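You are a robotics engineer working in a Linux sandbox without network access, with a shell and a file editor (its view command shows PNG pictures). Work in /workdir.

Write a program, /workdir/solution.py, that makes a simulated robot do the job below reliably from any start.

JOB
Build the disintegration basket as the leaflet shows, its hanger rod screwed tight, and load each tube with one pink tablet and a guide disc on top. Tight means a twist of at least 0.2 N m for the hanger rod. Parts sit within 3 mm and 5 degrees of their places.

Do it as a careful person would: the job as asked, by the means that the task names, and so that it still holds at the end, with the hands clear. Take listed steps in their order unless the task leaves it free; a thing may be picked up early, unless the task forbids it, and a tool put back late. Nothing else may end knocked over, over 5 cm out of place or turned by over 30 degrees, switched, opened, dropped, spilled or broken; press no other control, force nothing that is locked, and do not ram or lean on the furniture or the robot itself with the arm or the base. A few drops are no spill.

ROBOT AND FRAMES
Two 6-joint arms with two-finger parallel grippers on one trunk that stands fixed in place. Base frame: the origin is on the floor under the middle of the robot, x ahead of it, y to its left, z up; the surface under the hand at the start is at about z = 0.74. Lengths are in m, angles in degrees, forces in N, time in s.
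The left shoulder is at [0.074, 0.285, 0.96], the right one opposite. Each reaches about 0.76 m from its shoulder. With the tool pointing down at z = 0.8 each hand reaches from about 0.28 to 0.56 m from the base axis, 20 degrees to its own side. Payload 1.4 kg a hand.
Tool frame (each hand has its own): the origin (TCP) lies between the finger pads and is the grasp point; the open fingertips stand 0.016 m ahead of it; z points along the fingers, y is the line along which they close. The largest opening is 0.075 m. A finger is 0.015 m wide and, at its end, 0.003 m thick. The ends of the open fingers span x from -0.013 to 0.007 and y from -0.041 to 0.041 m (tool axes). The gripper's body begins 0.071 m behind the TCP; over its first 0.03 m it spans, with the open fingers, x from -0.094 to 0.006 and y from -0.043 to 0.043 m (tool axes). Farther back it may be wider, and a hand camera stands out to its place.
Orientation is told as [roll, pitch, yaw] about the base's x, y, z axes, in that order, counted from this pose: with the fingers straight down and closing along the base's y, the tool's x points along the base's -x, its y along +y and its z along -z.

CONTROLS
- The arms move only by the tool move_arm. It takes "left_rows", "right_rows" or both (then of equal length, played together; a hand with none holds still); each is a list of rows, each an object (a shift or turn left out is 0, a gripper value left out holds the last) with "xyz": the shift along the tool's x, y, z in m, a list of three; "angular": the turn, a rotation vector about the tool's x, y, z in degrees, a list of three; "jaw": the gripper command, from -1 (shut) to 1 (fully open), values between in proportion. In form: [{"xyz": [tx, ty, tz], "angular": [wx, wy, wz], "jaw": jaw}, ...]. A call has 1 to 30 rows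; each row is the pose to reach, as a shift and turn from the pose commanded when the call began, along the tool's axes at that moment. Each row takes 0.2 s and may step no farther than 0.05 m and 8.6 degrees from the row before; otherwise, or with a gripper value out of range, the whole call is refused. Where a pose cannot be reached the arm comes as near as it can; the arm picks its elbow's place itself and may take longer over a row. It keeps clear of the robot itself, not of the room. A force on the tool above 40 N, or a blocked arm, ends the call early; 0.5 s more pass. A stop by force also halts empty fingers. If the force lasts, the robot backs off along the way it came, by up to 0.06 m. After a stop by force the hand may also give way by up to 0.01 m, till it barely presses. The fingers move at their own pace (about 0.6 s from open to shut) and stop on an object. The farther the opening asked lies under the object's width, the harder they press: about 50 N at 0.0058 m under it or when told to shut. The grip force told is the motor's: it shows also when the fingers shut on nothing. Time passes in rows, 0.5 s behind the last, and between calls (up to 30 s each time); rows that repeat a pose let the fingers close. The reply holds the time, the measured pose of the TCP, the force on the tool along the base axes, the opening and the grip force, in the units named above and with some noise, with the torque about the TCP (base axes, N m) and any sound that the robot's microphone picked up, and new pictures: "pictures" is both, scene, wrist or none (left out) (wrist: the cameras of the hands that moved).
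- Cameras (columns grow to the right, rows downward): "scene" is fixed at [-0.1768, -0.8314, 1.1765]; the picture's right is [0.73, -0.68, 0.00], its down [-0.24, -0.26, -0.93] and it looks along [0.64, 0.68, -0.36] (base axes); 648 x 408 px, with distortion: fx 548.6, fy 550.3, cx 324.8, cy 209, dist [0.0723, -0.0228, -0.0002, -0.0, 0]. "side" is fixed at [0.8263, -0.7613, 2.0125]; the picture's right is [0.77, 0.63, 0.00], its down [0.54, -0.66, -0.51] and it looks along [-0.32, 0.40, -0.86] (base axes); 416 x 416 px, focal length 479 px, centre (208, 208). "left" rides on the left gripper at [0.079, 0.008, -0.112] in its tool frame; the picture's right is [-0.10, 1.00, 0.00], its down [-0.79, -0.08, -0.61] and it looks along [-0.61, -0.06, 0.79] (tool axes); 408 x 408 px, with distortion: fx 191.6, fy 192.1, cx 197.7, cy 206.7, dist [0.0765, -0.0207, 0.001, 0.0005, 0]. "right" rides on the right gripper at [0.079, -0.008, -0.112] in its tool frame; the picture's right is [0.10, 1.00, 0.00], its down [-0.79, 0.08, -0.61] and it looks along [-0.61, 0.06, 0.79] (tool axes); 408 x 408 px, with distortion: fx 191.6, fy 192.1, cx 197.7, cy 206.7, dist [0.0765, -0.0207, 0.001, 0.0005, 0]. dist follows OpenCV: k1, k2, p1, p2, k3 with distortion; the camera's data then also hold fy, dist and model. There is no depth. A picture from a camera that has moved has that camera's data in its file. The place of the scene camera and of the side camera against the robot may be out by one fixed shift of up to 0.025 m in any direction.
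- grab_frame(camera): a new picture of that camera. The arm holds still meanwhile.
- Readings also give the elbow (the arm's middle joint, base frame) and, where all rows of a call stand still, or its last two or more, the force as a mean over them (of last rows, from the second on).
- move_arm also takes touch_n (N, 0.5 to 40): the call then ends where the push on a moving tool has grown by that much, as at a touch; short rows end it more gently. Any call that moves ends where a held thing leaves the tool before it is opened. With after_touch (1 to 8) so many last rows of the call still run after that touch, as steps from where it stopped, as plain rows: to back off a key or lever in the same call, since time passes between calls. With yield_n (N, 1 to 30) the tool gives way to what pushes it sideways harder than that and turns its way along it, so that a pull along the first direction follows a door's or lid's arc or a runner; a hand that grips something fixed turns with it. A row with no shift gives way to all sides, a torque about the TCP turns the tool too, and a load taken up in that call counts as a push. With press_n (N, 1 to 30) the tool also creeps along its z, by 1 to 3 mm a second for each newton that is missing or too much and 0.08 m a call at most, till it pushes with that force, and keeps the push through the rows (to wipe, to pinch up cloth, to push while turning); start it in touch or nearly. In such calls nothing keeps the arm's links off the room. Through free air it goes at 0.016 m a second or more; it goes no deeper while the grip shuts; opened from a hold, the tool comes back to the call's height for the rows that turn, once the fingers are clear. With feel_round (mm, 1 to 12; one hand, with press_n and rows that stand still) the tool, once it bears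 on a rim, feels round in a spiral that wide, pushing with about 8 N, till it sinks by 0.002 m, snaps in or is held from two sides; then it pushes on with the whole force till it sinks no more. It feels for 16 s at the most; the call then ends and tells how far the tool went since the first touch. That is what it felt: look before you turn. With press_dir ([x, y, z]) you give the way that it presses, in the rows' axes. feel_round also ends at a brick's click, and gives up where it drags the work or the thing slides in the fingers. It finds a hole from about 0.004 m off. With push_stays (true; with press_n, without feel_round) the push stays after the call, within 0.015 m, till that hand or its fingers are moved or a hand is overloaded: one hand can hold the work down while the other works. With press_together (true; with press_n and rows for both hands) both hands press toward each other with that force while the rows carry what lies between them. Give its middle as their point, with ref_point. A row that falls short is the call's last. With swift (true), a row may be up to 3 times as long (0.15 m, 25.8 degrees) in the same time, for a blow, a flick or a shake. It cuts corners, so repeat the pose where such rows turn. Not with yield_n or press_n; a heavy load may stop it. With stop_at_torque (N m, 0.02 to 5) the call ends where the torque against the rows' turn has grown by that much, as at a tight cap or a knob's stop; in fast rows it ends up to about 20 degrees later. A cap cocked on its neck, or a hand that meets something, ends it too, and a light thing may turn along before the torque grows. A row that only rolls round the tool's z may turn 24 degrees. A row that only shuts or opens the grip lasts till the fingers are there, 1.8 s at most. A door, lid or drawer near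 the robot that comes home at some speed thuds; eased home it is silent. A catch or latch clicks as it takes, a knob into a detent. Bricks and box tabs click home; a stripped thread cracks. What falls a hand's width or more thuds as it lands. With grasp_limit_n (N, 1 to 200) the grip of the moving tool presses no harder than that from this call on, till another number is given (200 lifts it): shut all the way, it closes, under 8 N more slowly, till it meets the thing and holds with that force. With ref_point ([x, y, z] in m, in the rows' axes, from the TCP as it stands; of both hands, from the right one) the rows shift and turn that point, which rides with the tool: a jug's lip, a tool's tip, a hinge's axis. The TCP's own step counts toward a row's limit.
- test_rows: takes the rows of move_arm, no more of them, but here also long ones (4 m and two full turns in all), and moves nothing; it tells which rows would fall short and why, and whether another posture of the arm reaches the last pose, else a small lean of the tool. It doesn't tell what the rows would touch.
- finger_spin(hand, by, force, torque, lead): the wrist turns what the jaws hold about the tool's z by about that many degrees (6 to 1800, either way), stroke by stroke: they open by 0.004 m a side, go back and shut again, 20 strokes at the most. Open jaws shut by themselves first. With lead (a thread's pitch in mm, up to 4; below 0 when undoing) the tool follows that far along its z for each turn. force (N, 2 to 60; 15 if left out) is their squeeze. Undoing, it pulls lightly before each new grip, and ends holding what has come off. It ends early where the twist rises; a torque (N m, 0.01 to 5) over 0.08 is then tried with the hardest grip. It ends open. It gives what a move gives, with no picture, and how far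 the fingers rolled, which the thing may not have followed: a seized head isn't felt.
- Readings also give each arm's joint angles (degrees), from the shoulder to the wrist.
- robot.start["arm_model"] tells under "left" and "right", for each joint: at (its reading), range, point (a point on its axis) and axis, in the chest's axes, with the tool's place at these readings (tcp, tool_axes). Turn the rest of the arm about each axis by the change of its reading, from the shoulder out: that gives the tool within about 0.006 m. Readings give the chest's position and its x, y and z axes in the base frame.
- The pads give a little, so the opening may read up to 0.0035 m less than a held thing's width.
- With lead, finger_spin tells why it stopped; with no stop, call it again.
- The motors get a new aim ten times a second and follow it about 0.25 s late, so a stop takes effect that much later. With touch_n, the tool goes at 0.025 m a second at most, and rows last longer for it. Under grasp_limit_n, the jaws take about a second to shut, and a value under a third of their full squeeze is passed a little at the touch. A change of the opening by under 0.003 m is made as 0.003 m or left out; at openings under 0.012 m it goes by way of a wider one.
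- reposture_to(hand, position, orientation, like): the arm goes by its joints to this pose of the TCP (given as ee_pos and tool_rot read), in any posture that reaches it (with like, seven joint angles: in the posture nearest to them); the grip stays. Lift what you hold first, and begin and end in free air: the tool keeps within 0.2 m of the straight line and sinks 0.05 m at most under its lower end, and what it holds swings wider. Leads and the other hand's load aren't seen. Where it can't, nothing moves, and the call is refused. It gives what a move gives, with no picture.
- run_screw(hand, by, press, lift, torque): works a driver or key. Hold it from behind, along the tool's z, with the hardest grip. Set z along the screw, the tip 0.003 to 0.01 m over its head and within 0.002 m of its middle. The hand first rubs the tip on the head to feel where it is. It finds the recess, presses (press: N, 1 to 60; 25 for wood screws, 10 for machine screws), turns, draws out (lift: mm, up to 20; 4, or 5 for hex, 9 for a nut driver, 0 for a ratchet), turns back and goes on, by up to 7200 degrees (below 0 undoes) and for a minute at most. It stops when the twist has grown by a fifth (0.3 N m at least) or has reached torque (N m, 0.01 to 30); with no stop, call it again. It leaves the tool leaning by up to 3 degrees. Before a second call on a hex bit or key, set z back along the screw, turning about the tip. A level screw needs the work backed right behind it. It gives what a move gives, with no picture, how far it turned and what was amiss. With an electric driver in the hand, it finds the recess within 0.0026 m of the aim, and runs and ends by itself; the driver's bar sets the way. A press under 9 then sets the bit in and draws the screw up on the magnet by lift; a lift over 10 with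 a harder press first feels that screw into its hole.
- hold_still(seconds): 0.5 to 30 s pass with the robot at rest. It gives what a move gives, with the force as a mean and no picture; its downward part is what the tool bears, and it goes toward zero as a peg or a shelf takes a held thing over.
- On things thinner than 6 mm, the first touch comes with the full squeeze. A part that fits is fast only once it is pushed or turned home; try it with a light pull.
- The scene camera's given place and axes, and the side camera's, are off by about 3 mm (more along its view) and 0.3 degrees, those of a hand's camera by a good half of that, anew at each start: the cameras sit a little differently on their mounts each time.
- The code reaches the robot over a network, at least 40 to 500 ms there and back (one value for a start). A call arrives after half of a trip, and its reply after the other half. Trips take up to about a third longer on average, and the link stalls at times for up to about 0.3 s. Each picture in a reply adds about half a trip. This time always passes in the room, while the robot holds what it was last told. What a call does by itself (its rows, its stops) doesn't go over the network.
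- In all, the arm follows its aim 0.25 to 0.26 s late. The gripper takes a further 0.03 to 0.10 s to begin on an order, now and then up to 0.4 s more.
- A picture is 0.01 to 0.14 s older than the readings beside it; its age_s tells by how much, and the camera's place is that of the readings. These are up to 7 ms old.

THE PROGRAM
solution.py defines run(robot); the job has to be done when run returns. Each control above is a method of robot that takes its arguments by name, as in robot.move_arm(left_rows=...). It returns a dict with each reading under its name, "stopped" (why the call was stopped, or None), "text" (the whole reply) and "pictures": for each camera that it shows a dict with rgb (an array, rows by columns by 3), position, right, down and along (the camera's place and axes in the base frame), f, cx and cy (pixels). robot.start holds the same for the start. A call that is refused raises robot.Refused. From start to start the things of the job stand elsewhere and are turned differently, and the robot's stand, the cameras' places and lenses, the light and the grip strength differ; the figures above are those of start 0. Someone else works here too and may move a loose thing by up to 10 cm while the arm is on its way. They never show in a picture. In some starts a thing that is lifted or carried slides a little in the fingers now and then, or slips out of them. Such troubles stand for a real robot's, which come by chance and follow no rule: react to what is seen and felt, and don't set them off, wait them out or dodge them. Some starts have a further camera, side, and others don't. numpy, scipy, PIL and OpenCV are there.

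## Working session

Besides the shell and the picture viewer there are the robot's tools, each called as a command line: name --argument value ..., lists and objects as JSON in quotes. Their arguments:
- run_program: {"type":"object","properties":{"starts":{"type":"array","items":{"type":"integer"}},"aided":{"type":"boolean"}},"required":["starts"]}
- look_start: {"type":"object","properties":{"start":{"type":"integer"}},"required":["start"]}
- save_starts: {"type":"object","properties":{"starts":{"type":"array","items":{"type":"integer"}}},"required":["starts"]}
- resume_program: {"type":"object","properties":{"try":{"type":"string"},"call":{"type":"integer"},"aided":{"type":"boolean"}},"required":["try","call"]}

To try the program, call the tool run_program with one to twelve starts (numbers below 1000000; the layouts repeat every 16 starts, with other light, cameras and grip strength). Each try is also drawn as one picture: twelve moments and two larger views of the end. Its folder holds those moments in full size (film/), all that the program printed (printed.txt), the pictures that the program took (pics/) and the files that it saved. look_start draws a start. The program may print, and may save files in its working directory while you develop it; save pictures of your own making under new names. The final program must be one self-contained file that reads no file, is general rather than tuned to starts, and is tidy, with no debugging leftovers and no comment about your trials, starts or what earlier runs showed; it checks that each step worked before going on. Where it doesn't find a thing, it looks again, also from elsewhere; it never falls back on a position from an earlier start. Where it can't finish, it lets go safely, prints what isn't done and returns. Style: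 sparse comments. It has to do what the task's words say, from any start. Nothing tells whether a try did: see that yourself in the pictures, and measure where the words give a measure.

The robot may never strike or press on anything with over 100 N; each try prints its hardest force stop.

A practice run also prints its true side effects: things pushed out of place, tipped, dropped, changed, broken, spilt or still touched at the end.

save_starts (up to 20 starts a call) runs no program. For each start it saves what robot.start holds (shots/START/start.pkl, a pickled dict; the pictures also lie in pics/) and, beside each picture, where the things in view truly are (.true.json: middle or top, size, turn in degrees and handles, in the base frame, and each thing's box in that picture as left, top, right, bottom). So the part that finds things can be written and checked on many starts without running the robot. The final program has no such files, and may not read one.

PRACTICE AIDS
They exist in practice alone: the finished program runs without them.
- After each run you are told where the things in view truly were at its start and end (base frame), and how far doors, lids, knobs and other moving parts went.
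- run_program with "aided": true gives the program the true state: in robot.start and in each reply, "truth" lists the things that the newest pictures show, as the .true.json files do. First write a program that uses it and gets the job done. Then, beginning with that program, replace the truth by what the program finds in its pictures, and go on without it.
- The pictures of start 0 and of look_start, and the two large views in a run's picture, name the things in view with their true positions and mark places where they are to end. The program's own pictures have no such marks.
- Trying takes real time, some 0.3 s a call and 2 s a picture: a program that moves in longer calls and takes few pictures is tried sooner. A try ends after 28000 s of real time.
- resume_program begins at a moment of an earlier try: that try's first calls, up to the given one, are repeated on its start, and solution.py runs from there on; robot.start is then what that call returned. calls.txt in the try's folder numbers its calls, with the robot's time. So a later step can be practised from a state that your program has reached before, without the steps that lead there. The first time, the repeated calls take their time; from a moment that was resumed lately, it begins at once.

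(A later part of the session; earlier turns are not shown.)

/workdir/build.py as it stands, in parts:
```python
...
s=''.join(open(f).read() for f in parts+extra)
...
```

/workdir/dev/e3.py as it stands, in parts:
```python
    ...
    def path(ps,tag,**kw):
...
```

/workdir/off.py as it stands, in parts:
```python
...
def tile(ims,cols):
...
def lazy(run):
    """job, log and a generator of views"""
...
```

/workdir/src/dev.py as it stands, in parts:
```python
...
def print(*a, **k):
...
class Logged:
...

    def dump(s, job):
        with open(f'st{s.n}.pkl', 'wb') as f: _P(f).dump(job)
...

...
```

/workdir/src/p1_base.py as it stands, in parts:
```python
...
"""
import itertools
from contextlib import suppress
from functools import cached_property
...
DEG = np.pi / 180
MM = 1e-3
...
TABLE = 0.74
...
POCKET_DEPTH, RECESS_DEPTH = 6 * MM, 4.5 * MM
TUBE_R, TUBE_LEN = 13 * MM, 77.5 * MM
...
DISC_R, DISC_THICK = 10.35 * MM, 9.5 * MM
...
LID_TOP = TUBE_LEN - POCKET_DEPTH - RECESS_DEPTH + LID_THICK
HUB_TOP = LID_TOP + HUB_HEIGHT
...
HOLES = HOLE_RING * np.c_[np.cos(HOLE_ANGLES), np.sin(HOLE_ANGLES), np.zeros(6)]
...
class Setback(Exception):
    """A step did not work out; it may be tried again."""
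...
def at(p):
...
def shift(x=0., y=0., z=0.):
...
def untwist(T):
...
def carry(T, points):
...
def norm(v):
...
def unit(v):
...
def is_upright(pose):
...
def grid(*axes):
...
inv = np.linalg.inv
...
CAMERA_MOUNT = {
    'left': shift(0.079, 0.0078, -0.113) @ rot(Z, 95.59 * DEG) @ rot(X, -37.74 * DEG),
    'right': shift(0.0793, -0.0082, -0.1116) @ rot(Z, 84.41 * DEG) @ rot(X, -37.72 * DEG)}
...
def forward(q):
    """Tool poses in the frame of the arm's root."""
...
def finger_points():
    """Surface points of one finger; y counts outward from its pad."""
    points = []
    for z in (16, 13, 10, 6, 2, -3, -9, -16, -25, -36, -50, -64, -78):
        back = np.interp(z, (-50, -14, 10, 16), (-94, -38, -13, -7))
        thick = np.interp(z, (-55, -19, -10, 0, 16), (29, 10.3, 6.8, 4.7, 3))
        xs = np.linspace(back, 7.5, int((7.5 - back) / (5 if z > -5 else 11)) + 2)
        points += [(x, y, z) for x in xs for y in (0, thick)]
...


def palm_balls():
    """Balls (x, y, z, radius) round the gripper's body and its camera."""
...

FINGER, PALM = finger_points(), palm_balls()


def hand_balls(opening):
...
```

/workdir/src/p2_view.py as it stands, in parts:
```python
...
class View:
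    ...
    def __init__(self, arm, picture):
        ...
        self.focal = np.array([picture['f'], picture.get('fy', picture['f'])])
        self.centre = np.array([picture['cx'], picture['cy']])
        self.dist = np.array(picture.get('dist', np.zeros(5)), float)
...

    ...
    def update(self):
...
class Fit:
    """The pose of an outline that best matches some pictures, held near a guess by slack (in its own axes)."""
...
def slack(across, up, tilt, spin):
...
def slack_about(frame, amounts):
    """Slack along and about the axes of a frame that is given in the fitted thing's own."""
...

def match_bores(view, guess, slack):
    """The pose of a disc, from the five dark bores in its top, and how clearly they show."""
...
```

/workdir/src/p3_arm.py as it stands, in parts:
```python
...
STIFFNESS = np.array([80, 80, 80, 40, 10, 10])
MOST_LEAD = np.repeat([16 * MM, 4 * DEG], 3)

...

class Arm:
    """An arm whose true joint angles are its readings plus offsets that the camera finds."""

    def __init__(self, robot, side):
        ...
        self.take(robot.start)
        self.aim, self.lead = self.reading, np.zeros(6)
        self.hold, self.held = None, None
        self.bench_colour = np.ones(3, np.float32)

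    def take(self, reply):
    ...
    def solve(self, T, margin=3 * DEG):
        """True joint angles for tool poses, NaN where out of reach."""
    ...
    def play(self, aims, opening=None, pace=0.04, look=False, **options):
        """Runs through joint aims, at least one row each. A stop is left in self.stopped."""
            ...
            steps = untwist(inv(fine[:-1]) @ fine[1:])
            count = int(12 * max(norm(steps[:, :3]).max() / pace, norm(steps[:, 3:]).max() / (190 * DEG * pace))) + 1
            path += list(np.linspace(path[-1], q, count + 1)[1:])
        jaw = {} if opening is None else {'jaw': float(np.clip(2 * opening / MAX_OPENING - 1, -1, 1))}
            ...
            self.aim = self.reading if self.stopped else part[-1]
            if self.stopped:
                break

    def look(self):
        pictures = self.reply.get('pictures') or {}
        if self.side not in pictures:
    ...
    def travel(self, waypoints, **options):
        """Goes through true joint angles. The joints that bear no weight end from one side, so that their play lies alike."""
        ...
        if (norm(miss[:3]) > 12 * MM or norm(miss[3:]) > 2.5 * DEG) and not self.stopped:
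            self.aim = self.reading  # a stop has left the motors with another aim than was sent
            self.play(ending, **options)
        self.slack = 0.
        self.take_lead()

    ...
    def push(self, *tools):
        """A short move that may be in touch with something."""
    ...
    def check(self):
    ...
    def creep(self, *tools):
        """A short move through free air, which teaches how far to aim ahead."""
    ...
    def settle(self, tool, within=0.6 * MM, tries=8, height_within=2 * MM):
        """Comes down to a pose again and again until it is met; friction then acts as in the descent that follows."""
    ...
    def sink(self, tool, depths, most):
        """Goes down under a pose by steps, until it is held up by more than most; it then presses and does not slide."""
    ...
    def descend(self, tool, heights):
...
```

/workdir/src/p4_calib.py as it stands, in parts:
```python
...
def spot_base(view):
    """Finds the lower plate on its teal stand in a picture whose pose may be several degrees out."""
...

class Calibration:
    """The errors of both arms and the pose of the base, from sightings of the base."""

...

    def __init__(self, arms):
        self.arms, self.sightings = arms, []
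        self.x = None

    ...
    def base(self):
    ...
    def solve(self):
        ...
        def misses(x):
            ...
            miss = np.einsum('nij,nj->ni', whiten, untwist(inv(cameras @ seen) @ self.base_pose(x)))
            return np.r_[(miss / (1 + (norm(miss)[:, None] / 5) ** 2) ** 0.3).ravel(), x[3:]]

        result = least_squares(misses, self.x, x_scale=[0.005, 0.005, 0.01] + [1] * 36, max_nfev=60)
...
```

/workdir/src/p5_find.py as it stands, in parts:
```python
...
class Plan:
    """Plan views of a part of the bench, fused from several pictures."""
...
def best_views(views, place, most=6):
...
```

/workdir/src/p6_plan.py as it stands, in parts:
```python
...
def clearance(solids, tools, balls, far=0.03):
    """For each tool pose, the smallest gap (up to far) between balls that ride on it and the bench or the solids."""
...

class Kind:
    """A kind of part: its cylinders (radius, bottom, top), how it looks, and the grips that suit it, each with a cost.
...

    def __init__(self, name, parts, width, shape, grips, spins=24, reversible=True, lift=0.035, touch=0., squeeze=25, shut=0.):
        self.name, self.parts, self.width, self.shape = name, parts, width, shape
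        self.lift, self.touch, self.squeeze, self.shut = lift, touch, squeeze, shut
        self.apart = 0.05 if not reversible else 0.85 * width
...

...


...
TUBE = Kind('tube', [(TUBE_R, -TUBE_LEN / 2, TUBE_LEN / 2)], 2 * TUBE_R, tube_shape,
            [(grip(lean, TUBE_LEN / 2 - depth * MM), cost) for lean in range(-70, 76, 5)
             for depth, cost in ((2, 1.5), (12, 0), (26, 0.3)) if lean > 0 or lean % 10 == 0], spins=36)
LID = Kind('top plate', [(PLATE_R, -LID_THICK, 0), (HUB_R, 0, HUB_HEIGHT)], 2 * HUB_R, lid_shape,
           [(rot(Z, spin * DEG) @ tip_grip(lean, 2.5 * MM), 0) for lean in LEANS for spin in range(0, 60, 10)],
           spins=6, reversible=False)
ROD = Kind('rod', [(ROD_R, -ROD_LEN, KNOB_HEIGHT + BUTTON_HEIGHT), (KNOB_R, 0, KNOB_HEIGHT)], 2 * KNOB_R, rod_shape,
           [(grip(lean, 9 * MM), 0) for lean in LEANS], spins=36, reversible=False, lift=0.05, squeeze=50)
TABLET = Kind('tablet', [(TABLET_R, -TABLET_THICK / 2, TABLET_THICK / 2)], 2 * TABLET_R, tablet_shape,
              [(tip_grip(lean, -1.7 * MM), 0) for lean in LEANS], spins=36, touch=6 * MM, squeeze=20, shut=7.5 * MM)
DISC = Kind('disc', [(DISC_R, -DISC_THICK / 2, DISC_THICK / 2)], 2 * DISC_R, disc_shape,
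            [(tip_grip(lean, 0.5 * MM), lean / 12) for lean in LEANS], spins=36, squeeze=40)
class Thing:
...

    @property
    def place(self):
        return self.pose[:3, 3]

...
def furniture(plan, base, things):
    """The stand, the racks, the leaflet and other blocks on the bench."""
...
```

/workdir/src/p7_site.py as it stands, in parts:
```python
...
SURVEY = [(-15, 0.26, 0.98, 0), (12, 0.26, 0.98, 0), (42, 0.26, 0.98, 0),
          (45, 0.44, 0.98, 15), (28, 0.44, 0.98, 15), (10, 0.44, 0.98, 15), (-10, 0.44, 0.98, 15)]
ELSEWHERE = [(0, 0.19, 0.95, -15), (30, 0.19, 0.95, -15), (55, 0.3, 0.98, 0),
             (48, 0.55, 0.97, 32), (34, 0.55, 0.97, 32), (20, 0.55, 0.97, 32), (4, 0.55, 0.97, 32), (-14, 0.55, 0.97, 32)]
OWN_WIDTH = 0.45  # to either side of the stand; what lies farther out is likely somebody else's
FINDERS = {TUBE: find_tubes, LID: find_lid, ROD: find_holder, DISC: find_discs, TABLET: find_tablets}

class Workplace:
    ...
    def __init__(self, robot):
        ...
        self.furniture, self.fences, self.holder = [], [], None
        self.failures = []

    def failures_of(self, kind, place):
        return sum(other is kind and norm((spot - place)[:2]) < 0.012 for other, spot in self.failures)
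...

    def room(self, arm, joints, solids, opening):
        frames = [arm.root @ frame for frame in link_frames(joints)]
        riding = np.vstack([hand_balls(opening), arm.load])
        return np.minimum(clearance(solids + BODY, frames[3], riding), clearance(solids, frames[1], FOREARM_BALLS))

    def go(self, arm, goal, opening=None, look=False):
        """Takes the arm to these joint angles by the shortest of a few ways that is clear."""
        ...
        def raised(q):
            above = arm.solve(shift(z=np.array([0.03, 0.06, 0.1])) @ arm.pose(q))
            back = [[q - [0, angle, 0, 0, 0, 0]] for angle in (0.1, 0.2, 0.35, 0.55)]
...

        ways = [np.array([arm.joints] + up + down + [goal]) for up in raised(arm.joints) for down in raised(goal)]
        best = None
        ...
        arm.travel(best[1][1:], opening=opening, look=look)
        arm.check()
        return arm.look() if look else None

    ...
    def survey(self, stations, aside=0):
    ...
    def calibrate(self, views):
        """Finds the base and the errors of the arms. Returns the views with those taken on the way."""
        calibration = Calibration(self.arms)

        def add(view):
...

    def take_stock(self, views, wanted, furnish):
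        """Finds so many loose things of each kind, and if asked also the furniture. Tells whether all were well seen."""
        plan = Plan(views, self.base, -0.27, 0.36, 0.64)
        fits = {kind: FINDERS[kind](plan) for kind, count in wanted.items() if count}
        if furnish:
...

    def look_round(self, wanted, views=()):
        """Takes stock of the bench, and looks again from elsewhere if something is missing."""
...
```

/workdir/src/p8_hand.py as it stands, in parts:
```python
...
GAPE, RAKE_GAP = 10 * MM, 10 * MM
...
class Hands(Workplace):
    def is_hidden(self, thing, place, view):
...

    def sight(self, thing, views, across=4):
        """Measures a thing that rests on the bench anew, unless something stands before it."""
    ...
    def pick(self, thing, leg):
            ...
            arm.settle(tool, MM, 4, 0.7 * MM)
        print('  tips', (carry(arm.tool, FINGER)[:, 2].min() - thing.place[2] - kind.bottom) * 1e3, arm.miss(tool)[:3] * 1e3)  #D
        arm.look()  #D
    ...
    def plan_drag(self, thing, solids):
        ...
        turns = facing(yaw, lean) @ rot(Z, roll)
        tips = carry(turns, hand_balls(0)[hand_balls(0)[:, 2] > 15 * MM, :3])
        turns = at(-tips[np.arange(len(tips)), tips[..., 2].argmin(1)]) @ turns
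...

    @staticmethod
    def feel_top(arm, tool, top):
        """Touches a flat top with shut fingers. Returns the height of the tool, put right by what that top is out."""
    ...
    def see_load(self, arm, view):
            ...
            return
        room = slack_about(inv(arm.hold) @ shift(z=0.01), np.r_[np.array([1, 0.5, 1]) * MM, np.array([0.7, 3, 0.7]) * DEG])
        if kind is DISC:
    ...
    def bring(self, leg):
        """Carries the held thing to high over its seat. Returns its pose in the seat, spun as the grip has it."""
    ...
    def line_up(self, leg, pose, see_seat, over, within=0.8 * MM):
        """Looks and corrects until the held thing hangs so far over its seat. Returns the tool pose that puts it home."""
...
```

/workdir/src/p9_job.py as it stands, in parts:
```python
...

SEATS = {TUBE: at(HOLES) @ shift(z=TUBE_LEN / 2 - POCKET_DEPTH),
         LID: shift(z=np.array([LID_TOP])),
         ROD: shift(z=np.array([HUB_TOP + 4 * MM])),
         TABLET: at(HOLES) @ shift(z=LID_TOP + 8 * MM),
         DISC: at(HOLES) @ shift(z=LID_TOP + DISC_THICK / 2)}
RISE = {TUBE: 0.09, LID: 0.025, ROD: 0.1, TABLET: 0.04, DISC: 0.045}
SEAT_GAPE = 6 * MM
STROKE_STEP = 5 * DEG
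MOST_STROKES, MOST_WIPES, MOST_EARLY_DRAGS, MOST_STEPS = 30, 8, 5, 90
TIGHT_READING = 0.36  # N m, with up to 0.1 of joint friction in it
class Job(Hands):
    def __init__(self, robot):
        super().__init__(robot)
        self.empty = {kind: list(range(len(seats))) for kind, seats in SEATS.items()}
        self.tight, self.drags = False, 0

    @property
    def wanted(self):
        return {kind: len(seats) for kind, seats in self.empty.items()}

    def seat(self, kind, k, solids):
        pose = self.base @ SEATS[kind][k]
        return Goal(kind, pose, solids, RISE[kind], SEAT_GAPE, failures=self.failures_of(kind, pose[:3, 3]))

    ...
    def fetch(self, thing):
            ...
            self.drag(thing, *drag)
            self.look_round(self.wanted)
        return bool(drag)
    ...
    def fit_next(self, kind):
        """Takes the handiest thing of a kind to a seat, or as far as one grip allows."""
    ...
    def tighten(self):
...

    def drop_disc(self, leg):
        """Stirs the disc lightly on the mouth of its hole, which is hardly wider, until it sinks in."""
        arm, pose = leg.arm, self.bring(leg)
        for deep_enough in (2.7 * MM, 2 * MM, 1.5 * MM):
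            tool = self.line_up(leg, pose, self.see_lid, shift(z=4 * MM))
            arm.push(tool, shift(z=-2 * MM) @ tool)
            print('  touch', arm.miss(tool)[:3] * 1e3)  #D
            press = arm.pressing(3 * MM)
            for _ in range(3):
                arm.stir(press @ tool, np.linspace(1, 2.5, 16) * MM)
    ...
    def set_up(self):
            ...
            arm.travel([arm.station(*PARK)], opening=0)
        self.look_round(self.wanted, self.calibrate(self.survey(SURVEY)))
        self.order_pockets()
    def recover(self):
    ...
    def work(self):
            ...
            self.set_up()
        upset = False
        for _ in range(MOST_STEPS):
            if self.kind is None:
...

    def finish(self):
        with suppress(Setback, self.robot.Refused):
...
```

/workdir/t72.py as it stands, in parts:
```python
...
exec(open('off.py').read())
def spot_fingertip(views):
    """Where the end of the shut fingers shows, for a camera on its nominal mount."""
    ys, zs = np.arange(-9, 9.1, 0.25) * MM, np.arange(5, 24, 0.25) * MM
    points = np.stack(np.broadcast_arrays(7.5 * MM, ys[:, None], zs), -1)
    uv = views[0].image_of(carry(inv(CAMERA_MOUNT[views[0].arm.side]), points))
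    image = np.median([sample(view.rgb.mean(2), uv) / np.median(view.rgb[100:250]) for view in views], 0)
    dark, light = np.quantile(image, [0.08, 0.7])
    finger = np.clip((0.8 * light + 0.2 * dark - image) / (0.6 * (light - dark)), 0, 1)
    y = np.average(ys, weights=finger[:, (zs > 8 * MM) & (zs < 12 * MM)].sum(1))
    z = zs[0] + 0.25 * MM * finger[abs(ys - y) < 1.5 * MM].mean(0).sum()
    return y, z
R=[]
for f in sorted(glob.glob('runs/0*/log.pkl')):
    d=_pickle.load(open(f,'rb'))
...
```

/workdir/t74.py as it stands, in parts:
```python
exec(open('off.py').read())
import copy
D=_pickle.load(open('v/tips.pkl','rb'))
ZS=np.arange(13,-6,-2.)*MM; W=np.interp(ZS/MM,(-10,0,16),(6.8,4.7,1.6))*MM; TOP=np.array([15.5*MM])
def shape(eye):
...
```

```bash
cd /workdir && cat sub.py && rm -rf src_bak7 && cp -r src src_bak7 && cat > e.py <<'E'
from sub import *
sub('p1_base', "import itertools\n", "import copy\nimport itertools\n")
sub('p1_base', "for z in (16, 13, 10, 6, 2,", "for z in (15, 12.5, 10, 6, 2,")
sub('p1_base', "(-50, -14, 10, 16), (-94", "(-50, -14, 10, 15), (-94")
sub('p1_base', "(-55, -19, -10, 0, 16), (29", "(-55, -19, -10, 0, 15), (29")
sub('p1_base', "np.linspace(back, 7.5, int((7.5 - back)", "np.linspace(back, 7, int((7.5 - back)")
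sub('p1_base', "FINGER, PALM = finger_points(), palm_balls()\n", "FINGER, PALM = finger_points(), palm_balls()\nFINGERTIP = np.array([7, 0, 14.3]) * MM\n")
sub('p2_view', "np.array([picture['cx'], picture['cy']])", "np.array([picture['cx'], picture['cy']]) - 0.5")
sub('p2_view', "def match_bores(", '''def fingertip_shape(eye):
    """The silhouette of the shut fingers, about their end."""
    side, back = grid((-1, 1), np.arange(3, 22, 2) * MM)
    flanks = np.c_[0 * side, side * (1.76 * MM + 0.177 * back), -back], np.c_[0 * side, -0.177 * side, side ** 2], np.outer(side, [0, -1, 0])
    end = np.outer([-0.6, 0, 0.6], [0, MM, 0]), np.tile([0, 1, 0], (3, 1)), np.tile([0, 0, -1], (3, 1))
    return {'grey': [np.vstack(pair) for pair in zip(flanks, end)]}


def match_bores(''')

sub('p3_arm', "MOST_LEAD =", "LEVERS = np.array([0.5, 0.55, 0.4, 0.25, 0.2, 0.05])\nMOST_LEAD =")
sub('p3_arm', "class Arm:\n", '''def eased(joints, paces):
    """Rows along a path of joint angles, none longer than the pace at its place; the arm swings if that changes fast."""
    gone = np.r_[0, np.cumsum(norm(np.diff(joints, axis=0) * LEVERS))]
    paces = (paces + 0.4 * abs(gone[:, None] - gone)).min(1)
    time = np.r_[0, np.cumsum(2 * np.diff(gone) / (paces[1:] + paces[:-1]))]
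    ticks = np.linspace(0, time[-1], int(time[-1]) + 2)[1:]
    return np.transpose([np.interp(ticks, time, angles) for angles in joints.T])


class Arm:
''')
sub('p3_arm', "self.aim, self.lead = self.reading, np.zeros(6)\n", "self.aim, self.lead, self.aim_in_doubt = self.reading, np.zeros(6), False\n")
sub('p3_arm', """            count = int(12 * max(norm(steps[:, :3]).max() / pace, norm(steps[:, 3:]).max() / (190 * DEG * pace))) + 1
""", """            length = max(12 * norm(steps[:, :3]).max(), 12 * norm(steps[:, 3:]).max() / (190 * DEG), norm((q - path[-1]) * LEVERS) / 2)
            count = int(length / pace) + 1
""")
sub('p3_arm', """            if self.stopped:
                break

    def look""", """            if self.stopped:
                self.aim_in_doubt = True
                break

    def look""")
sub('p3_arm', """            self.aim = self.reading  # a stop has left the motors with another aim than was sent
            self.play(ending, **options)
""", """            if self.aim_in_doubt:
                self.aim = self.reading
            self.play(ending, **options)
        self.aim_in_doubt = bool(self.stopped)
""")

sub('p4_calib', "class Calibration:\n", '''def spot_fingertip(views):
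    """Where the end of the shut fingers lies, as seen from the camera that took these pictures."""
    guess = inv(CAMERA_MOUNT[views[0].arm.side]) @ at(FINGERTIP)
    views = [copy.copy(view) for view in views]
    for view in views:
        view.pose, view.eye, view.open_sky = np.eye(4), np.zeros(3), np.ones_like(view.open_sky)
    fits = [Fit(views, fingertip_shape, guess @ shift(0, y * MM, z * MM), [0, 2 * MM, 3 * MM, 0, 0, 0])
            for y in (-2, 0, 2) for z in (-3, 0, 3)]
    return max(fits, key=lambda fit: fit.count).place


class Calibration:
''')
sub('p4_calib', '''from sightings of the base."""''', '''from sightings of the base and of the fingertips."""''')
sub('p4_calib', """    def __init__(self, arms):
        self.arms, self.sightings = arms, []
""", """    def __init__(self, arms, fingertips):
        self.arms, self.sightings = arms, []
        self.toward_tips = unit(np.array(fingertips))
""")
sub('p4_calib', """            return np.r_[(miss / (1 + (norm(miss)[:, None] / 5) ** 2) ** 0.3).ravel(), x[3:]]
""", """            tips = (unit(carry(inv(mounts), FINGERTIP[None])[:, 0]) - self.toward_tips) / (0.08 * DEG)
            return np.r_[(miss / (1 + (norm(miss)[:, None] / 5) ** 2) ** 0.3).ravel(), tips.ravel(), x[3:]]
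""")
sub('p7_site', "calibration = Calibration(self.arms)\n", "calibration = Calibration(self.arms, [spot_fingertip([view for view in views if view.arm is arm]) for arm in self.arms])\n")

sub('p7_site', """    def room(self, arm, joints, solids, opening):
""", """    def room(self, arm, joints, solids, opening, far=0.04):
""")
sub('p7_site', "frames[3], riding), clearance(solids, frames[1], FOREARM_BALLS))", "frames[3], riding, far), clearance(solids, frames[1], FOREARM_BALLS, far))")
between('p7_site', "        ways = [np.array([arm.joints]", "        arm.check()\n", '''        def gaps(joints, far):
            return np.concatenate([self.room(arm, half, solids, width, far) for half, width
                                   in zip(np.array_split(joints, 2), (max(arm.opening, last_width), last_width))])

        ways = [np.array([arm.joints] + up + down + [goal]) for up in raised(arm.joints) for down in raised(goal)]
        tried = []
        for way in sorted(ways, key=lambda way: norm(np.diff(forward(way)[:, :3, 3], axis=0)).sum() + 0.02 * len(way)):
            joints = np.vstack([np.linspace(a, b, int(abs(a - b).max() / 0.025) + 2) for a, b in zip(way, way[1:])])
            gap = gaps(joints, AMPLE_ROOM)
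            gone = np.r_[0, np.cumsum(norm(np.diff(forward(joints)[:, :3, 3], axis=0)))]
            short, tight = ((np.minimum(room, np.minimum(gap[0] + slope * gone, gap[-1] + slope * (gone[-1] - gone))) - gap).max()
                            for room, slope in ((AMPLE_ROOM, 0.3), (LEAST_ROOM, 0.1)))
            tried.append((short + 3 * tight, tight, joints))
            if tried[-1][0] < 5 * MM + 0.2 * MM * len(tried):
                break
        _, tight, joints = min(tried, key=lambda way: way[0])
        print('  go', arm.side, len(tried), round(_ * 1e3), round(tight * 1e3), (arm.pose(goal)[:3, 3] * 1e3).round(), (goal / DEG).round())  #D
        if tight > 6 * MM or gap[-1] < 0:
            raise Setback('no clear way')
        corners = (joints[:, None] == joints).all(-1).sum(1) > 1
        corners[[0, -1]] = True
        arm.travel(eased(joints, np.clip(gaps(joints, 0.08) * np.where(corners, 0.4, 1), 0.015, 0.08)), opening=opening, look=look)
''')
sub('p7_site', "np.array([0.03, 0.06, 0.1])", "np.array([0.03, 0.06, 0.1, 0.15])")
sub('p7_site', "FINDERS =", "AMPLE_ROOM, LEAST_ROOM = 40 * MM, 15 * MM\nFINDERS =")
E
python3 e.py && grep -n "arm.check()" -B3 -A3 src/p7_site.py
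```

```text
def sub(f,a,b):
    f=f if '/' in f else __import__('glob').glob(f'/workdir/src/{f}*.py')[0]
    s=open(f).read();assert s.count(a)>=1,(f,a);open(f,'w').write(s.replace(a,b))
def between(f,a,b,new):
    f=f if '/' in f else __import__('glob').glob(f'/workdir/src/{f}*.py')[0]
    s=open(f).read();i=s.index(a);j=s.index(b,i) if b else len(s);open(f,'w').write(s[:i]+new+s[j:])
82-        corners = (joints[:, None] == joints).all(-1).sum(1) > 1
83-        corners[[0, -1]] = True
84-        arm.travel(eased(joints, np.clip(gaps(joints, 0.08) * np.where(corners, 0.4, 1), 0.015, 0.08)), opening=opening, look=look)
85:        arm.check()
86-        return arm.look() if look else None
87-
88-    def park(self):
```

```bash
cd /workdir && cat > e.py <<'E'
from sub import *
between('p8_hand', "    def sight(self, thing", "        print('  tips'", '''    def sight(self, thing, views):
        """Measures a thing that rests on the bench anew, unless something stands before it."""
        views = [view for view in views if not self.is_hidden(thing, thing.place, view)]
        if not views:
            print('  sight hidden')  #D
            return
        level = inv(thing.pose) @ at(thing.place)
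        spin = 4 if thing.kind is LID or not is_upright(thing.pose) else 0.01
        across = 1.3 if thing.kind in (TABLET, DISC) else 3
        fit = Fit(views, thing.kind.shape, thing.pose, slack_about(level, slack(across, 1.2, 0.3, spin)), (6, 4, 3, 2, 1.5))
        print('  sight', thing.kind.name, round(fit.quality, 2), fit.count, (fit.place - thing.place) * 1e3)  #D
        if fit.quality < (0.2 if thing.kind is ROD else 0.3):
            self.loose.remove(thing)
            raise Setback(f'the {thing.kind.name} is not where it was')
        thing.pose = fit.pose

    def pick(self, thing, leg):
        arm, kind = leg.arm, thing.kind
        deeper = (kind is DISC) * min(max(self.failures_of(kind, thing.place) - 1, 0), 2) * MM
        grasp = inv(thing.pose) @ shift(z=-deeper) @ leg.pick
        self.robot.tag = 'hover'  #D
        views = [self.go(arm, arm.solve(shift(z=kind.lift) @ leg.pick), kind.width + GAPE, look=True)]
        self.sight(thing, views)
        arm.descend(thing.pose @ grasp, (0.024, 0.014, 0.007))
        self.robot.tag = 'at'  #D
        self.sight(thing, views * (kind is not DISC) + [arm.look()])
        tool = thing.pose @ grasp
        arm.settle(shift(z=0.007) @ tool, MM, 3)
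        arm.descend(tool, (0.004, 0.002))
        if kind is TABLET:
            arm.sink(tool, np.arange(0, 7, 2) * MM, 3.5 * MM)
        else:
            arm.creep(tool)
        if kind is DISC:
            arm.settle(tool, MM, 4, 0.7 * MM)
''')
between('p8_hand', "    @staticmethod\n    def feel_top", "    @staticmethod\n    def grips", "")
sub('p8_hand', "hand_balls(0)[:, 2] > 15 * MM", "hand_balls(0)[:, 2] > 14 * MM")
sub('p8_hand', "np.array([1, 0.5, 1]) * MM", "np.array([1, 0.3, 1]) * MM")
sub('p5_find', " lift=0.035, touch=0., squeeze", " lift=0.035, squeeze") if False else None
sub('p6_plan', "xx", "xx") if False else None
import glob
f=[f for f in glob.glob('/workdir/src/p*.py') if 'class Kind' in open(f).read()][0]
sub(f, " lift=0.035, touch=0., squeeze", " lift=0.035, squeeze")
sub(f, "self.lift, self.touch, self.squeeze, self.shut = lift, touch, squeeze, shut", "self.lift, self.squeeze, self.shut = lift, squeeze, shut")
sub(f, "spins=36, touch=6 * MM, ", "spins=36, ")

sub('p9_job', "SEAT_GAPE, failures=self.failures_of(kind, pose[:3, 3]))", "SEAT_GAPE, 4 * (kind is DISC), self.failures_of(kind, pose[:3, 3]))")
between('p9_job', "    def drop_disc", "            arm.push(tool, shift(z=-2 * MM) @ tool)\n", '''    def drop_disc(self, leg):
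        """Stirs the disc lightly on the mouth of its hole, which is hardly wider, until it sinks in.
        Later tries lie nearer or farther, as the camera tells its distance least well."""
        arm, pose = leg.arm, self.bring(leg)
        away = unit((pose - arm.tool @ arm.mount)[:3, 3] * [1, 1, 0])
        for farther, deep_enough in np.array([(0, 2.7), (1.5, 2.7), (-1.5, 2.4), (3, 2.1), (-3, 1.8), (0, 1.5)]) * MM:
            aside = at(farther * away)
            tool = aside @ self.line_up(leg, pose, self.see_lid, aside @ shift(z=4 * MM))
''')

between('p7_site', "    def look_round", None, '''    def look_round(self, views=(), furnish=False):
        """Takes stock of the bench, and looks again from elsewhere if something is missing."""
        aside = 7 * np.sin(2.4 * len(self.failures))
        views = list(views) or self.survey(SURVEY, aside)
        self.check_fitted(views)
        if not self.take_stock(views, furnish):
            self.take_stock(views + self.survey(ELSEWHERE, aside), furnish)

    def check_fitted(self, views):
        """While the tubes stand free, sees that none has been knocked out of its pocket."""
        for k in range(len(HOLES) * bool(self.empty[LID])):
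            if k not in self.empty[TUBE]:
                tube = min(self.fitted, key=lambda thing: norm(thing.place - (self.base @ SEATS[TUBE][k])[:3, 3]))
                fit = Fit(best_views(views, tube.place + [0, 0, TUBE.top]), rim_shape, tube.pose, slack(1, 1, 0.01, 0.01), (3, 2, 1.5))
                print('  rim', k, round(fit.quality, 2), (fit.place - tube.place) * 1e3)  #D
                if fit.quality < 0.3:
                    self.fitted.remove(tube)
                    self.empty[TUBE].append(k)
''')
sub('p7_site', """    def take_stock(self, views, wanted, furnish):
        \"\"\"Finds so many loose things of each kind, and if asked also the furniture. Tells whether all were well seen.\"\"\"
        plan = Plan(views, self.base, -0.27, 0.36, 0.64)
""", """    def take_stock(self, views, furnish):
        \"\"\"Finds the things that are still wanted, and if asked also the furniture. Tells whether all were well seen.\"\"\"
        plan, wanted = Plan(views, self.base, -0.27, 0.36, 0.64), self.wanted
""")
between('p9_job', "SEATS = {", "RISE =", "")
sub('p7_site', "FINDERS =", """SEATS = {TUBE: at(HOLES) @ shift(z=TUBE_LEN / 2 - POCKET_DEPTH),
         LID: shift(z=np.array([LID_TOP])),
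         ROD: shift(z=np.array([HUB_TOP + 4 * MM])),
         TABLET: at(HOLES) @ shift(z=LID_TOP + 8 * MM),
         DISC: at(HOLES) @ shift(z=LID_TOP + DISC_THICK / 2)}
FINDERS =""")
sub('p9_job', """        self.empty = {kind: list(range(len(seats))) for kind, seats in SEATS.items()}
""", "")
between('p9_job', "    @property\n    def wanted", "    def seat(", "")
sub('p7_site', """        self.failures = []

""", """        self.empty = {kind: list(range(len(seats))) for kind, seats in SEATS.items()}
        self.failures = []

    @property
    def wanted(self):
        return {kind: len(seats) for kind, seats in self.empty.items()}

""")
sub('p9_job', "self.look_round(self.wanted, self.calibrate(self.survey(SURVEY)))", "self.look_round(self.calibrate(self.survey(SURVEY)), furnish=True)")
sub('p9_job', "self.look_round(self.wanted)", "self.look_round()")
between('p9_job', "        upset = False\n        for _ in", "    def finish", '''        upset, setbacks = False, 0
        for _ in range(MOST_STEPS):
            if self.kind is None or setbacks > MOST_SETBACKS:
                break
            self.robot.dump(self)  #D
            kind, undone = self.kind, self.undone()
            try:
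                if upset:
                    self.recover()
                elif self.empty[kind]:
                    self.fit_next(kind)
                else:
                    self.tighten()
                upset = kind is TUBE and self.kind is LID
            except (Setback, self.robot.Refused) as setback:
                print('SETBACK', setback, 'call', self.robot.n)  #D
                self.robot.setback()  #D
                upset, setbacks = True, setbacks + 1
            setbacks *= undone == self.undone()

''')
sub('p9_job', "MOST_EARLY_DRAGS, MOST_STEPS = 30, 8, 5, 90", "MOST_EARLY_DRAGS, MOST_STEPS, MOST_SETBACKS = 30, 8, 5, 90, 12")
sub('dev', "    def dump(s, job):", """    setbacks = 0

    def setback(s):
        s.setbacks += 1
        if s.setbacks > 7: raise Halt

    def dump(s, job):""")
E
python3 e.py && python3 build.py dev && grep -n "touch" src/p*.py | cut -c1-140 | head; cat build.py; cat t66.py
```

```text
src/p3_arm.py:156:        """A short move that may be in touch with something."""
src/p8_hand.py:89:        for (way, touch), arm in itertools.product(ways, self.arms):
src/p8_hand.py:90:            tools = at(thing.place + touch) @ turns
src/p9_job.py:236:            print('  touch', arm.miss(tool)[:3] * 1e3)  #D
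import sys,glob,re,base64
# build.py final | dev [x_name] [run:call]
parts=sorted(glob.glob('src/p[0-9]*.py'))
final=sys.argv[1]=='final'
extra=['src/z_run.py'] if final else ['src/dev.py']+['src/'+a+'.py' for a in sys.argv[1:] if a.startswith('x_')]
s=''.join(open(f).read() for f in parts+extra)
if final: s=''.join(l for l in s.splitlines(True) if not l.rstrip().endswith('#D'))
for a in sys.argv[1:]:
    if ':' in a:
        r,c=a.split(':');f=glob.glob(f'runs/{r}*/st{c}.pkl')[-1]
        s+=f'\nRESUME = ({c}, {base64.b64encode(open(f,"rb").read())!r})\n'
open('solution.py','w').write(s)
compile(s,'solution.py','exec')
import sys
exec(open('off.py').read())
run,st,c=sys.argv[1],int(sys.argv[2]),int(sys.argv[3])
job=state(run,st);d=_pickle.load(open(glob.glob(f'/workdir/runs/{run}*/log.pkl')[-1],'rb'))
n,kw,rep=d['log'][c-d['first']];side='left' if 'left_rows' in kw else 'right';arm=job.arms[side=='right']
arm.take(d['log'][c-d['first']-1][2]);T0=forward(arm.reading)
print(rep['text'][-400:] if rep['stopped'] else '', rep.get('heard'),'dt',rep['time']-d['log'][c-d['first']-1][2]['time'])
sol=[s for t in job.fitted for s in t.solids]
print('base',job.base[:3,3])
for r in kw[side+'_rows']:
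    T=T0@twist(np.r_[r['xyz'],np.array(r['angular'])*DEG]);q=arm.to_true(inverse(T));fr=[arm.root@f for f in link_frames(q[None])]
    print((fr[3][0,:3,3]*1e3).round(),(q/DEG).round(),'hand',(clearance(sol,fr[3],hand_balls(.011),.1)*1e3).round(),'fore',(clearance(sol,fr[1],FOREARM_BALLS,.1)*1e3).round(),'wrist',(fr[2][0,:3,3]*1e3).round(),(fr[1][0,:3,3]*1e3).round())
```

```bash
cd /workdir && cat > t76.py <<'E'
import sys,time
exec(open('off.py').read())
# t76 runs: calibration with fingertips, against the felt tops of discs
for run in sys.argv[1:]:
    n=min(int(f.split('/st')[-1][:-4]) for f in glob.glob(f'/workdir/runs/{run}*/st*.pkl'))
    job,gen,d=lazy(run);L=d['log'];V=list(gen(0,n))[:26]
    old=[(a.root,a.offset,a.mount) for a in job.arms]
    for a in job.arms: a.root,a.offset,a.mount=at(a.told_root),np.zeros(6),CAMERA_MOUNT[a.side]
    for v in V: v.update()
    t=time.time();tips=[spot_fingertip([v for v in V[:14] if v.arm is a]) for a in job.arms];t=time.time()-t
    C=Calibration(job.arms,tips)
    for v in V:
        f=spot_base(v)
        if f:C.add(v,f)
    C.solve()
    print(run,round(t,1),'rms',np.sqrt((C.misses**2).mean()).round(2),np.sqrt((job.calibration.misses**2).mean()).round(2),'prior',(C.x[3:]**2).sum().round(),(job.calibration.x[3:]**2).sum().round(),[untwist(inv(CAMERA_MOUNT[a.side])@a.mount)/([MM]*3+[DEG]*3) for a in job.arms])
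    out={}
    for i,(name,kw,rep) in enumerate(L):
        for a,o in zip(job.arms,old):
            if a.side+'_width' in rep: a.take(rep)
            r=kw.get(a.side+'_rows')
            if r and kw.get('tag')=='hover' and i>2 and L[i-1][1].get(a.side+'_rows',[{}])[0].get('jaw')==-1 and 'grasp_limit_n' not in L[i-1][1] and a.opening<.001 and a.tool[2,3]<.79:
                z=carry(a.tool,FINGER)[:,2].min()
                out.setdefault(a.side,[]).append((round(np.arccos(-a.tool[2,2])/DEG),round((z-TABLE-.0235)*1e3,1)))
    print('   ',{k:[f'{l}:{z}' for l,z in v[:9]] for k,v in out.items()})
    del d,L,V,gen
E
python3 t76.py 034_start53 034_start41 032_start36 027_start40 027_start34 030_start54
```

```text
034_start53 0.5 rms 0.76 0.71 prior 21.0 19.0 [array([ 0.77, -0.69,  3.81, -0.17,  0.12,  0.04]), array([-0.68, -1.32,  2.33,  0.21, -0.19,  0.09])]
    {'right': ['30:-0.3', '31:-0.8', '31:-1.1', '30:-1.0', '41:1.4', '40:0.4', '41:0.0', '40:-8.1', '41:-15.1'], 'left': ['41:-12.3', '40:-13.5', '40:-15.0', '41:-9.3', '41:-15.2', '40:-12.7', '40:-12.9']}
034_start41 0.4 rms 1.19 1.16 prior 28.0 30.0 [array([ 1.  , -1.37,  0.22, -0.13, -0.16, -0.19]), array([ 0.96, -0.37, -5.29, -0.01, -0.09,  0.02])]
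    {'right': ['1:-0.3', '0:-0.5', '0:-0.2', '16:-0.2', '11:-0.3', '15:-0.1']}
032_start36 0.4 rms 0.71 0.64 prior 19.0 18.0 [array([ 0.57, -1.78, -2.26, -0.12, -0.07,  0.13]), array([ 1.61, -0.16,  0.79,  0.03, -0.11,  0.12])]
    {'left': ['1:-0.8', '0:-0.3', '10:-0.5', '15:-0.6', '26:-0.5', '31:-0.3']}
027_start40 0.4 rms 0.7 0.72 prior 20.0 23.0 [array([ 0.16, -0.27, -1.4 , -0.36, -0.04, -0.13]), array([-0.43, -0.11,  0.11, -0.32, -0.03,  0.11])]
    {'right': ['1:-1.2', '0:-0.9', '20:-1.3', '16:-1.1', '21:-1.0', '20:-1.1']}
027_start34 0.5 rms 0.76 0.73 prior 21.0 22.0 [array([ 0.76,  0.48, -0.9 , -0.05, -0.23, -0.11]), array([ 0.11,  0.58, -0.16, -0.03, -0.09,  0.1 ])]
    {'right': ['0:0.1', '0:0.2', '0:-0.1', '20:-0.2', '20:-0.5', '20:-0.6'], 'left': ['0:-14.2', '26:1.4', '0:-13.7']}
030_start54 0.5 rms 0.73 0.68 prior 17.0 17.0 [array([-0.53,  0.09, -1.81, -0.13, -0.08, -0.16]), array([ 0.51, -0.39,  0.2 ,  0.14, -0.17,  0.14])]
    {'right': ['31:0.4', '30:0.1', '30:0.8'], 'left': ['31:-0.7', '36:0.5', '25:-14.3', '45:-0.8', '21:-14.3']}
```

run_program --starts '[55,69,42]' --aided true

```text
start 55: the program ran to its end; ended at 2162 s after 1098 calls; force stops 0; side effects: none; picture: runs/035_start55/film.png
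truly, at the start (base frame, m): basket tube middle [0.382, 0.165, 0.779], turned -8.0 degrees; pink test tablet middle [0.372, 0.054, 0.743], turned -127.0 degrees; guide disc middle [0.44, -0.005, 0.759], turned -90.0 degrees; basket tube middle [0.587, 0.359, 0.787], turned -6.0 degrees; pink test tablet middle [0.575, 0.016, 0.743], turned -107.0 degrees; guide disc middle [0.44, -0.051, 0.759], turned -90.0 degrees; basket tube middle [0.394, 0.424, 0.779], turned -63.0 degrees; pink test tablet middle [0.299, -0.045, 0.743], turned 2.0 degrees; guide disc middle [0.44, -0.097, 0.759], turned -90.0 degrees; basket tube middle [0.421, 0.571, 0.779], turned -144.0 degrees; pink test tablet middle [0.334, -0.277, 0.743], turned 118.0 degrees; guide disc middle [0.44, -0.143, 0.759], turned -90.0 degrees; basket tube middle [0.615, 0.119, 0.779], turned 140.0 degrees; pink test tablet middle [0.621, -0.196, 0.743], turned 103.0 degrees; guide disc middle [0.44, -0.189, 0.759], turned -90.0 degrees; basket tube middle [0.31, 0.06, 0.779], turned 175.0 degrees
truly, at the end (base frame, m): basket tube middle [0.527, 0.125, 0.799], turned -69.0 degrees; guide disc middle [0.473, 0.155, 0.771], turned -91.0 degrees; basket tube middle [0.5, 0.109, 0.799], turned -8.0 degrees; pink test tablet middle [0.504, 0.171, 0.763], turned -99.0 degrees; guide disc middle [0.474, 0.125, 0.771], turned -23.0 degrees; basket tube middle [0.527, 0.155, 0.799], turned -104.0 degrees; guide disc middle [0.501, 0.171, 0.771], turned -128.0 degrees; basket tube middle [0.473, 0.125, 0.799], turned 105.0 degrees; pink test tablet middle [0.528, 0.154, 0.763], turned 117.0 degrees; guide disc middle [0.527, 0.156, 0.771], turned -8.0 degrees; basket tube middle [0.501, 0.17, 0.799], turned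 179.0 degrees; pink test tablet middle [0.475, 0.127, 0.763], turned 123.0 degrees; guide disc middle [0.5, 0.109, 0.771], turned -17.0 degrees; basket tube middle [0.474, 0.155, 0.799], turned -157.0 degrees; pink test tablet middle [0.5, 0.113, 0.763], turned 62.0 degrees; guide disc middle [0.527, 0.125, 0.771], turned -33.0 degrees
undone []

start 69: the program ran to its end; ended at 4687 s after 2143 calls; force stops 0; side effects: db disc5 is still touched; picture: runs/035_start69/film.png
truly, at the start (base frame, m): basket tube middle [0.432, 0.055, 0.779], turned 114.0 degrees; pink test tablet middle [0.371, -0.474, 0.743], turned 2.0 degrees; guide disc middle [0.553, -0.216, 0.759], turned -94.0 degrees; basket tube middle [0.708, 0.024, 0.753], turned -176.0 degrees; pink test tablet middle [0.474, -0.058, 0.746], turned -90.0 degrees; guide disc middle [0.55, -0.262, 0.759], turned -94.0 degrees; basket tube middle [0.664, -0.142, 0.779], turned 58.0 degrees; guide disc middle [0.547, -0.308, 0.759], turned -94.0 degrees; basket tube middle [0.738, 0.158, 0.753], turned -53.0 degrees; pink test tablet middle [0.371, -0.235, 0.743], turned 53.0 degrees; guide disc middle [0.544, -0.354, 0.759], turned -94.0 degrees; basket tube middle [0.577, 0.341, 0.779], turned -168.0 degrees; pink test tablet middle [0.406, -0.365, 0.743], turned -32.0 degrees; guide disc middle [0.54, -0.4, 0.759], turned -94.0 degrees; basket tube middle [0.373, -0.09, 0.779], turned 16.0 degrees; pink test tablet middle [0.35, -0.412, 0.743], turned 44.0 degrees
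truly, at the end (base frame, m): basket tube middle [0.576, -0.044, 0.799], turned 134.0 degrees; guide disc middle [0.553, -0.216, 0.759], turned -94.0 degrees; basket tube middle [0.576, -0.075, 0.799], turned 165.0 degrees; pink test tablet middle [0.549, -0.028, 0.763], turned -125.0 degrees; guide disc middle [0.576, -0.044, 0.771], turned -81.0 degrees; basket tube middle [0.55, -0.09, 0.799], turned -154.0 degrees; guide disc middle [0.524, -0.044, 0.771], turned -17.0 degrees; basket tube middle [0.523, -0.076, 0.799], turned -15.0 degrees; guide disc middle [0.523, -0.076, 0.771], turned -50.0 degrees; basket tube middle [0.55, -0.028, 0.799], turned 161.0 degrees; guide disc middle [0.549, -0.09, 0.771], turned 16.0 degrees; basket tube middle [0.523, -0.044, 0.799], turned -175.0 degrees; guide disc middle [0.577, -0.074, 0.855], turned -107.0 degrees; top plate middle [0.55, -0.06, 0.845], turned 90.0 degrees; hanger rod middle [0.55, -0.06, 0.829], turned -79.0 degrees; basket foot middle [0.55, -0.06, 0.765], turned -90.0 degrees

start 42: the program ran to its end; ended at 1192 s after 617 calls; force stops 0; side effects: db hanger is still touched; picture: runs/035_start42/film.png
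truly, at the start (base frame, m): basket tube middle [0.501, 0.215, 0.787], turned 9.0 degrees; pink test tablet middle [0.24, -0.292, 0.743], turned -34.0 degrees; guide disc middle [0.357, -0.151, 0.759], turned -84.0 degrees; basket tube middle [0.502, 0.365, 0.779], turned 149.0 degrees; pink test tablet middle [0.315, -0.142, 0.749], turned 140.0 degrees; guide disc middle [0.362, -0.197, 0.759], turned -84.0 degrees; basket tube middle [0.313, 0.371, 0.779], turned 2.0 degrees; pink test tablet middle [0.48, -0.266, 0.743], turned -11.0 degrees; guide disc middle [0.366, -0.243, 0.759], turned -84.0 degrees; basket tube middle [0.25, -0.022, 0.779], turned -115.0 degrees; pink test tablet middle [0.387, -0.098, 0.743], turned 169.0 degrees; guide disc middle [0.371, -0.288, 0.759], turned -84.0 degrees; basket tube middle [0.324, -0.009, 0.779], turned 10.0 degrees; pink test tablet middle [0.454, -0.389, 0.743], turned 43.0 degrees; guide disc middle [0.376, -0.334, 0.759], turned -84.0 degrees; basket tube middle [0.301, 0.076, 0.779], turned 173.0 degrees
truly, at the end (base frame, m): basket tube middle [0.45, -0.041, 0.799], turned 39.0 degrees; pink test tablet middle [0.24, -0.292, 0.743], turned -34.0 degrees; guide disc middle [0.357, -0.151, 0.759], turned -84.0 degrees; basket tube middle [0.45, 0.021, 0.799], turned 106.0 degrees; pink test tablet middle [0.315, -0.142, 0.749], turned 140.0 degrees; guide disc middle [0.362, -0.197, 0.759], turned -84.0 degrees; basket tube middle [0.424, -0.025, 0.799], turned -87.0 degrees; pink test tablet middle [0.48, -0.266, 0.743], turned -11.0 degrees; guide disc middle [0.366, -0.243, 0.759], turned -84.0 degrees; basket tube middle [0.423, 0.005, 0.799], turned -165.0 degrees; pink test tablet middle [0.387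, -0.098, 0.743], turned 169.0 degrees; guide disc middle [0.371, -0.288, 0.759], turned -84.0 degrees; basket tube middle [0.476, 0.006, 0.799], turned 20.0 degrees; pink test tablet middle [0.454, -0.389, 0.743], turned 43.0 degrees; guide disc middle [0.376, -0.334, 0.759], turned -84.0 degrees; basket tube middle [0.477, -0.025, 0.799], turned 143.0 degrees
Traceback (most recent call last):
  File "solution.py", line 2173, in run
    main(job)
    ~~~~^^^^^
  File "solution.py", line 2164, in main
    job.work()
    ~~~~~~~~^^
  File "solution.py", line 2081, in work
    self.recover()
    ~~~~~~~~~~~~^^
  File "solution.py", line 2061, in recover
    self.empty_hand()
    ~~~~~~~~~~~~~~~^^
  File "solution.py", line 2050, in empty_hand
    _, tools, rest = min(options, key=lambda option: option[0][0])
                     ~~~^^^^^^^^^^^^^^^^^^^^^^^^^^^^^^^^^^^^^^^^^^
ValueError: min() iterable argument is empty
```

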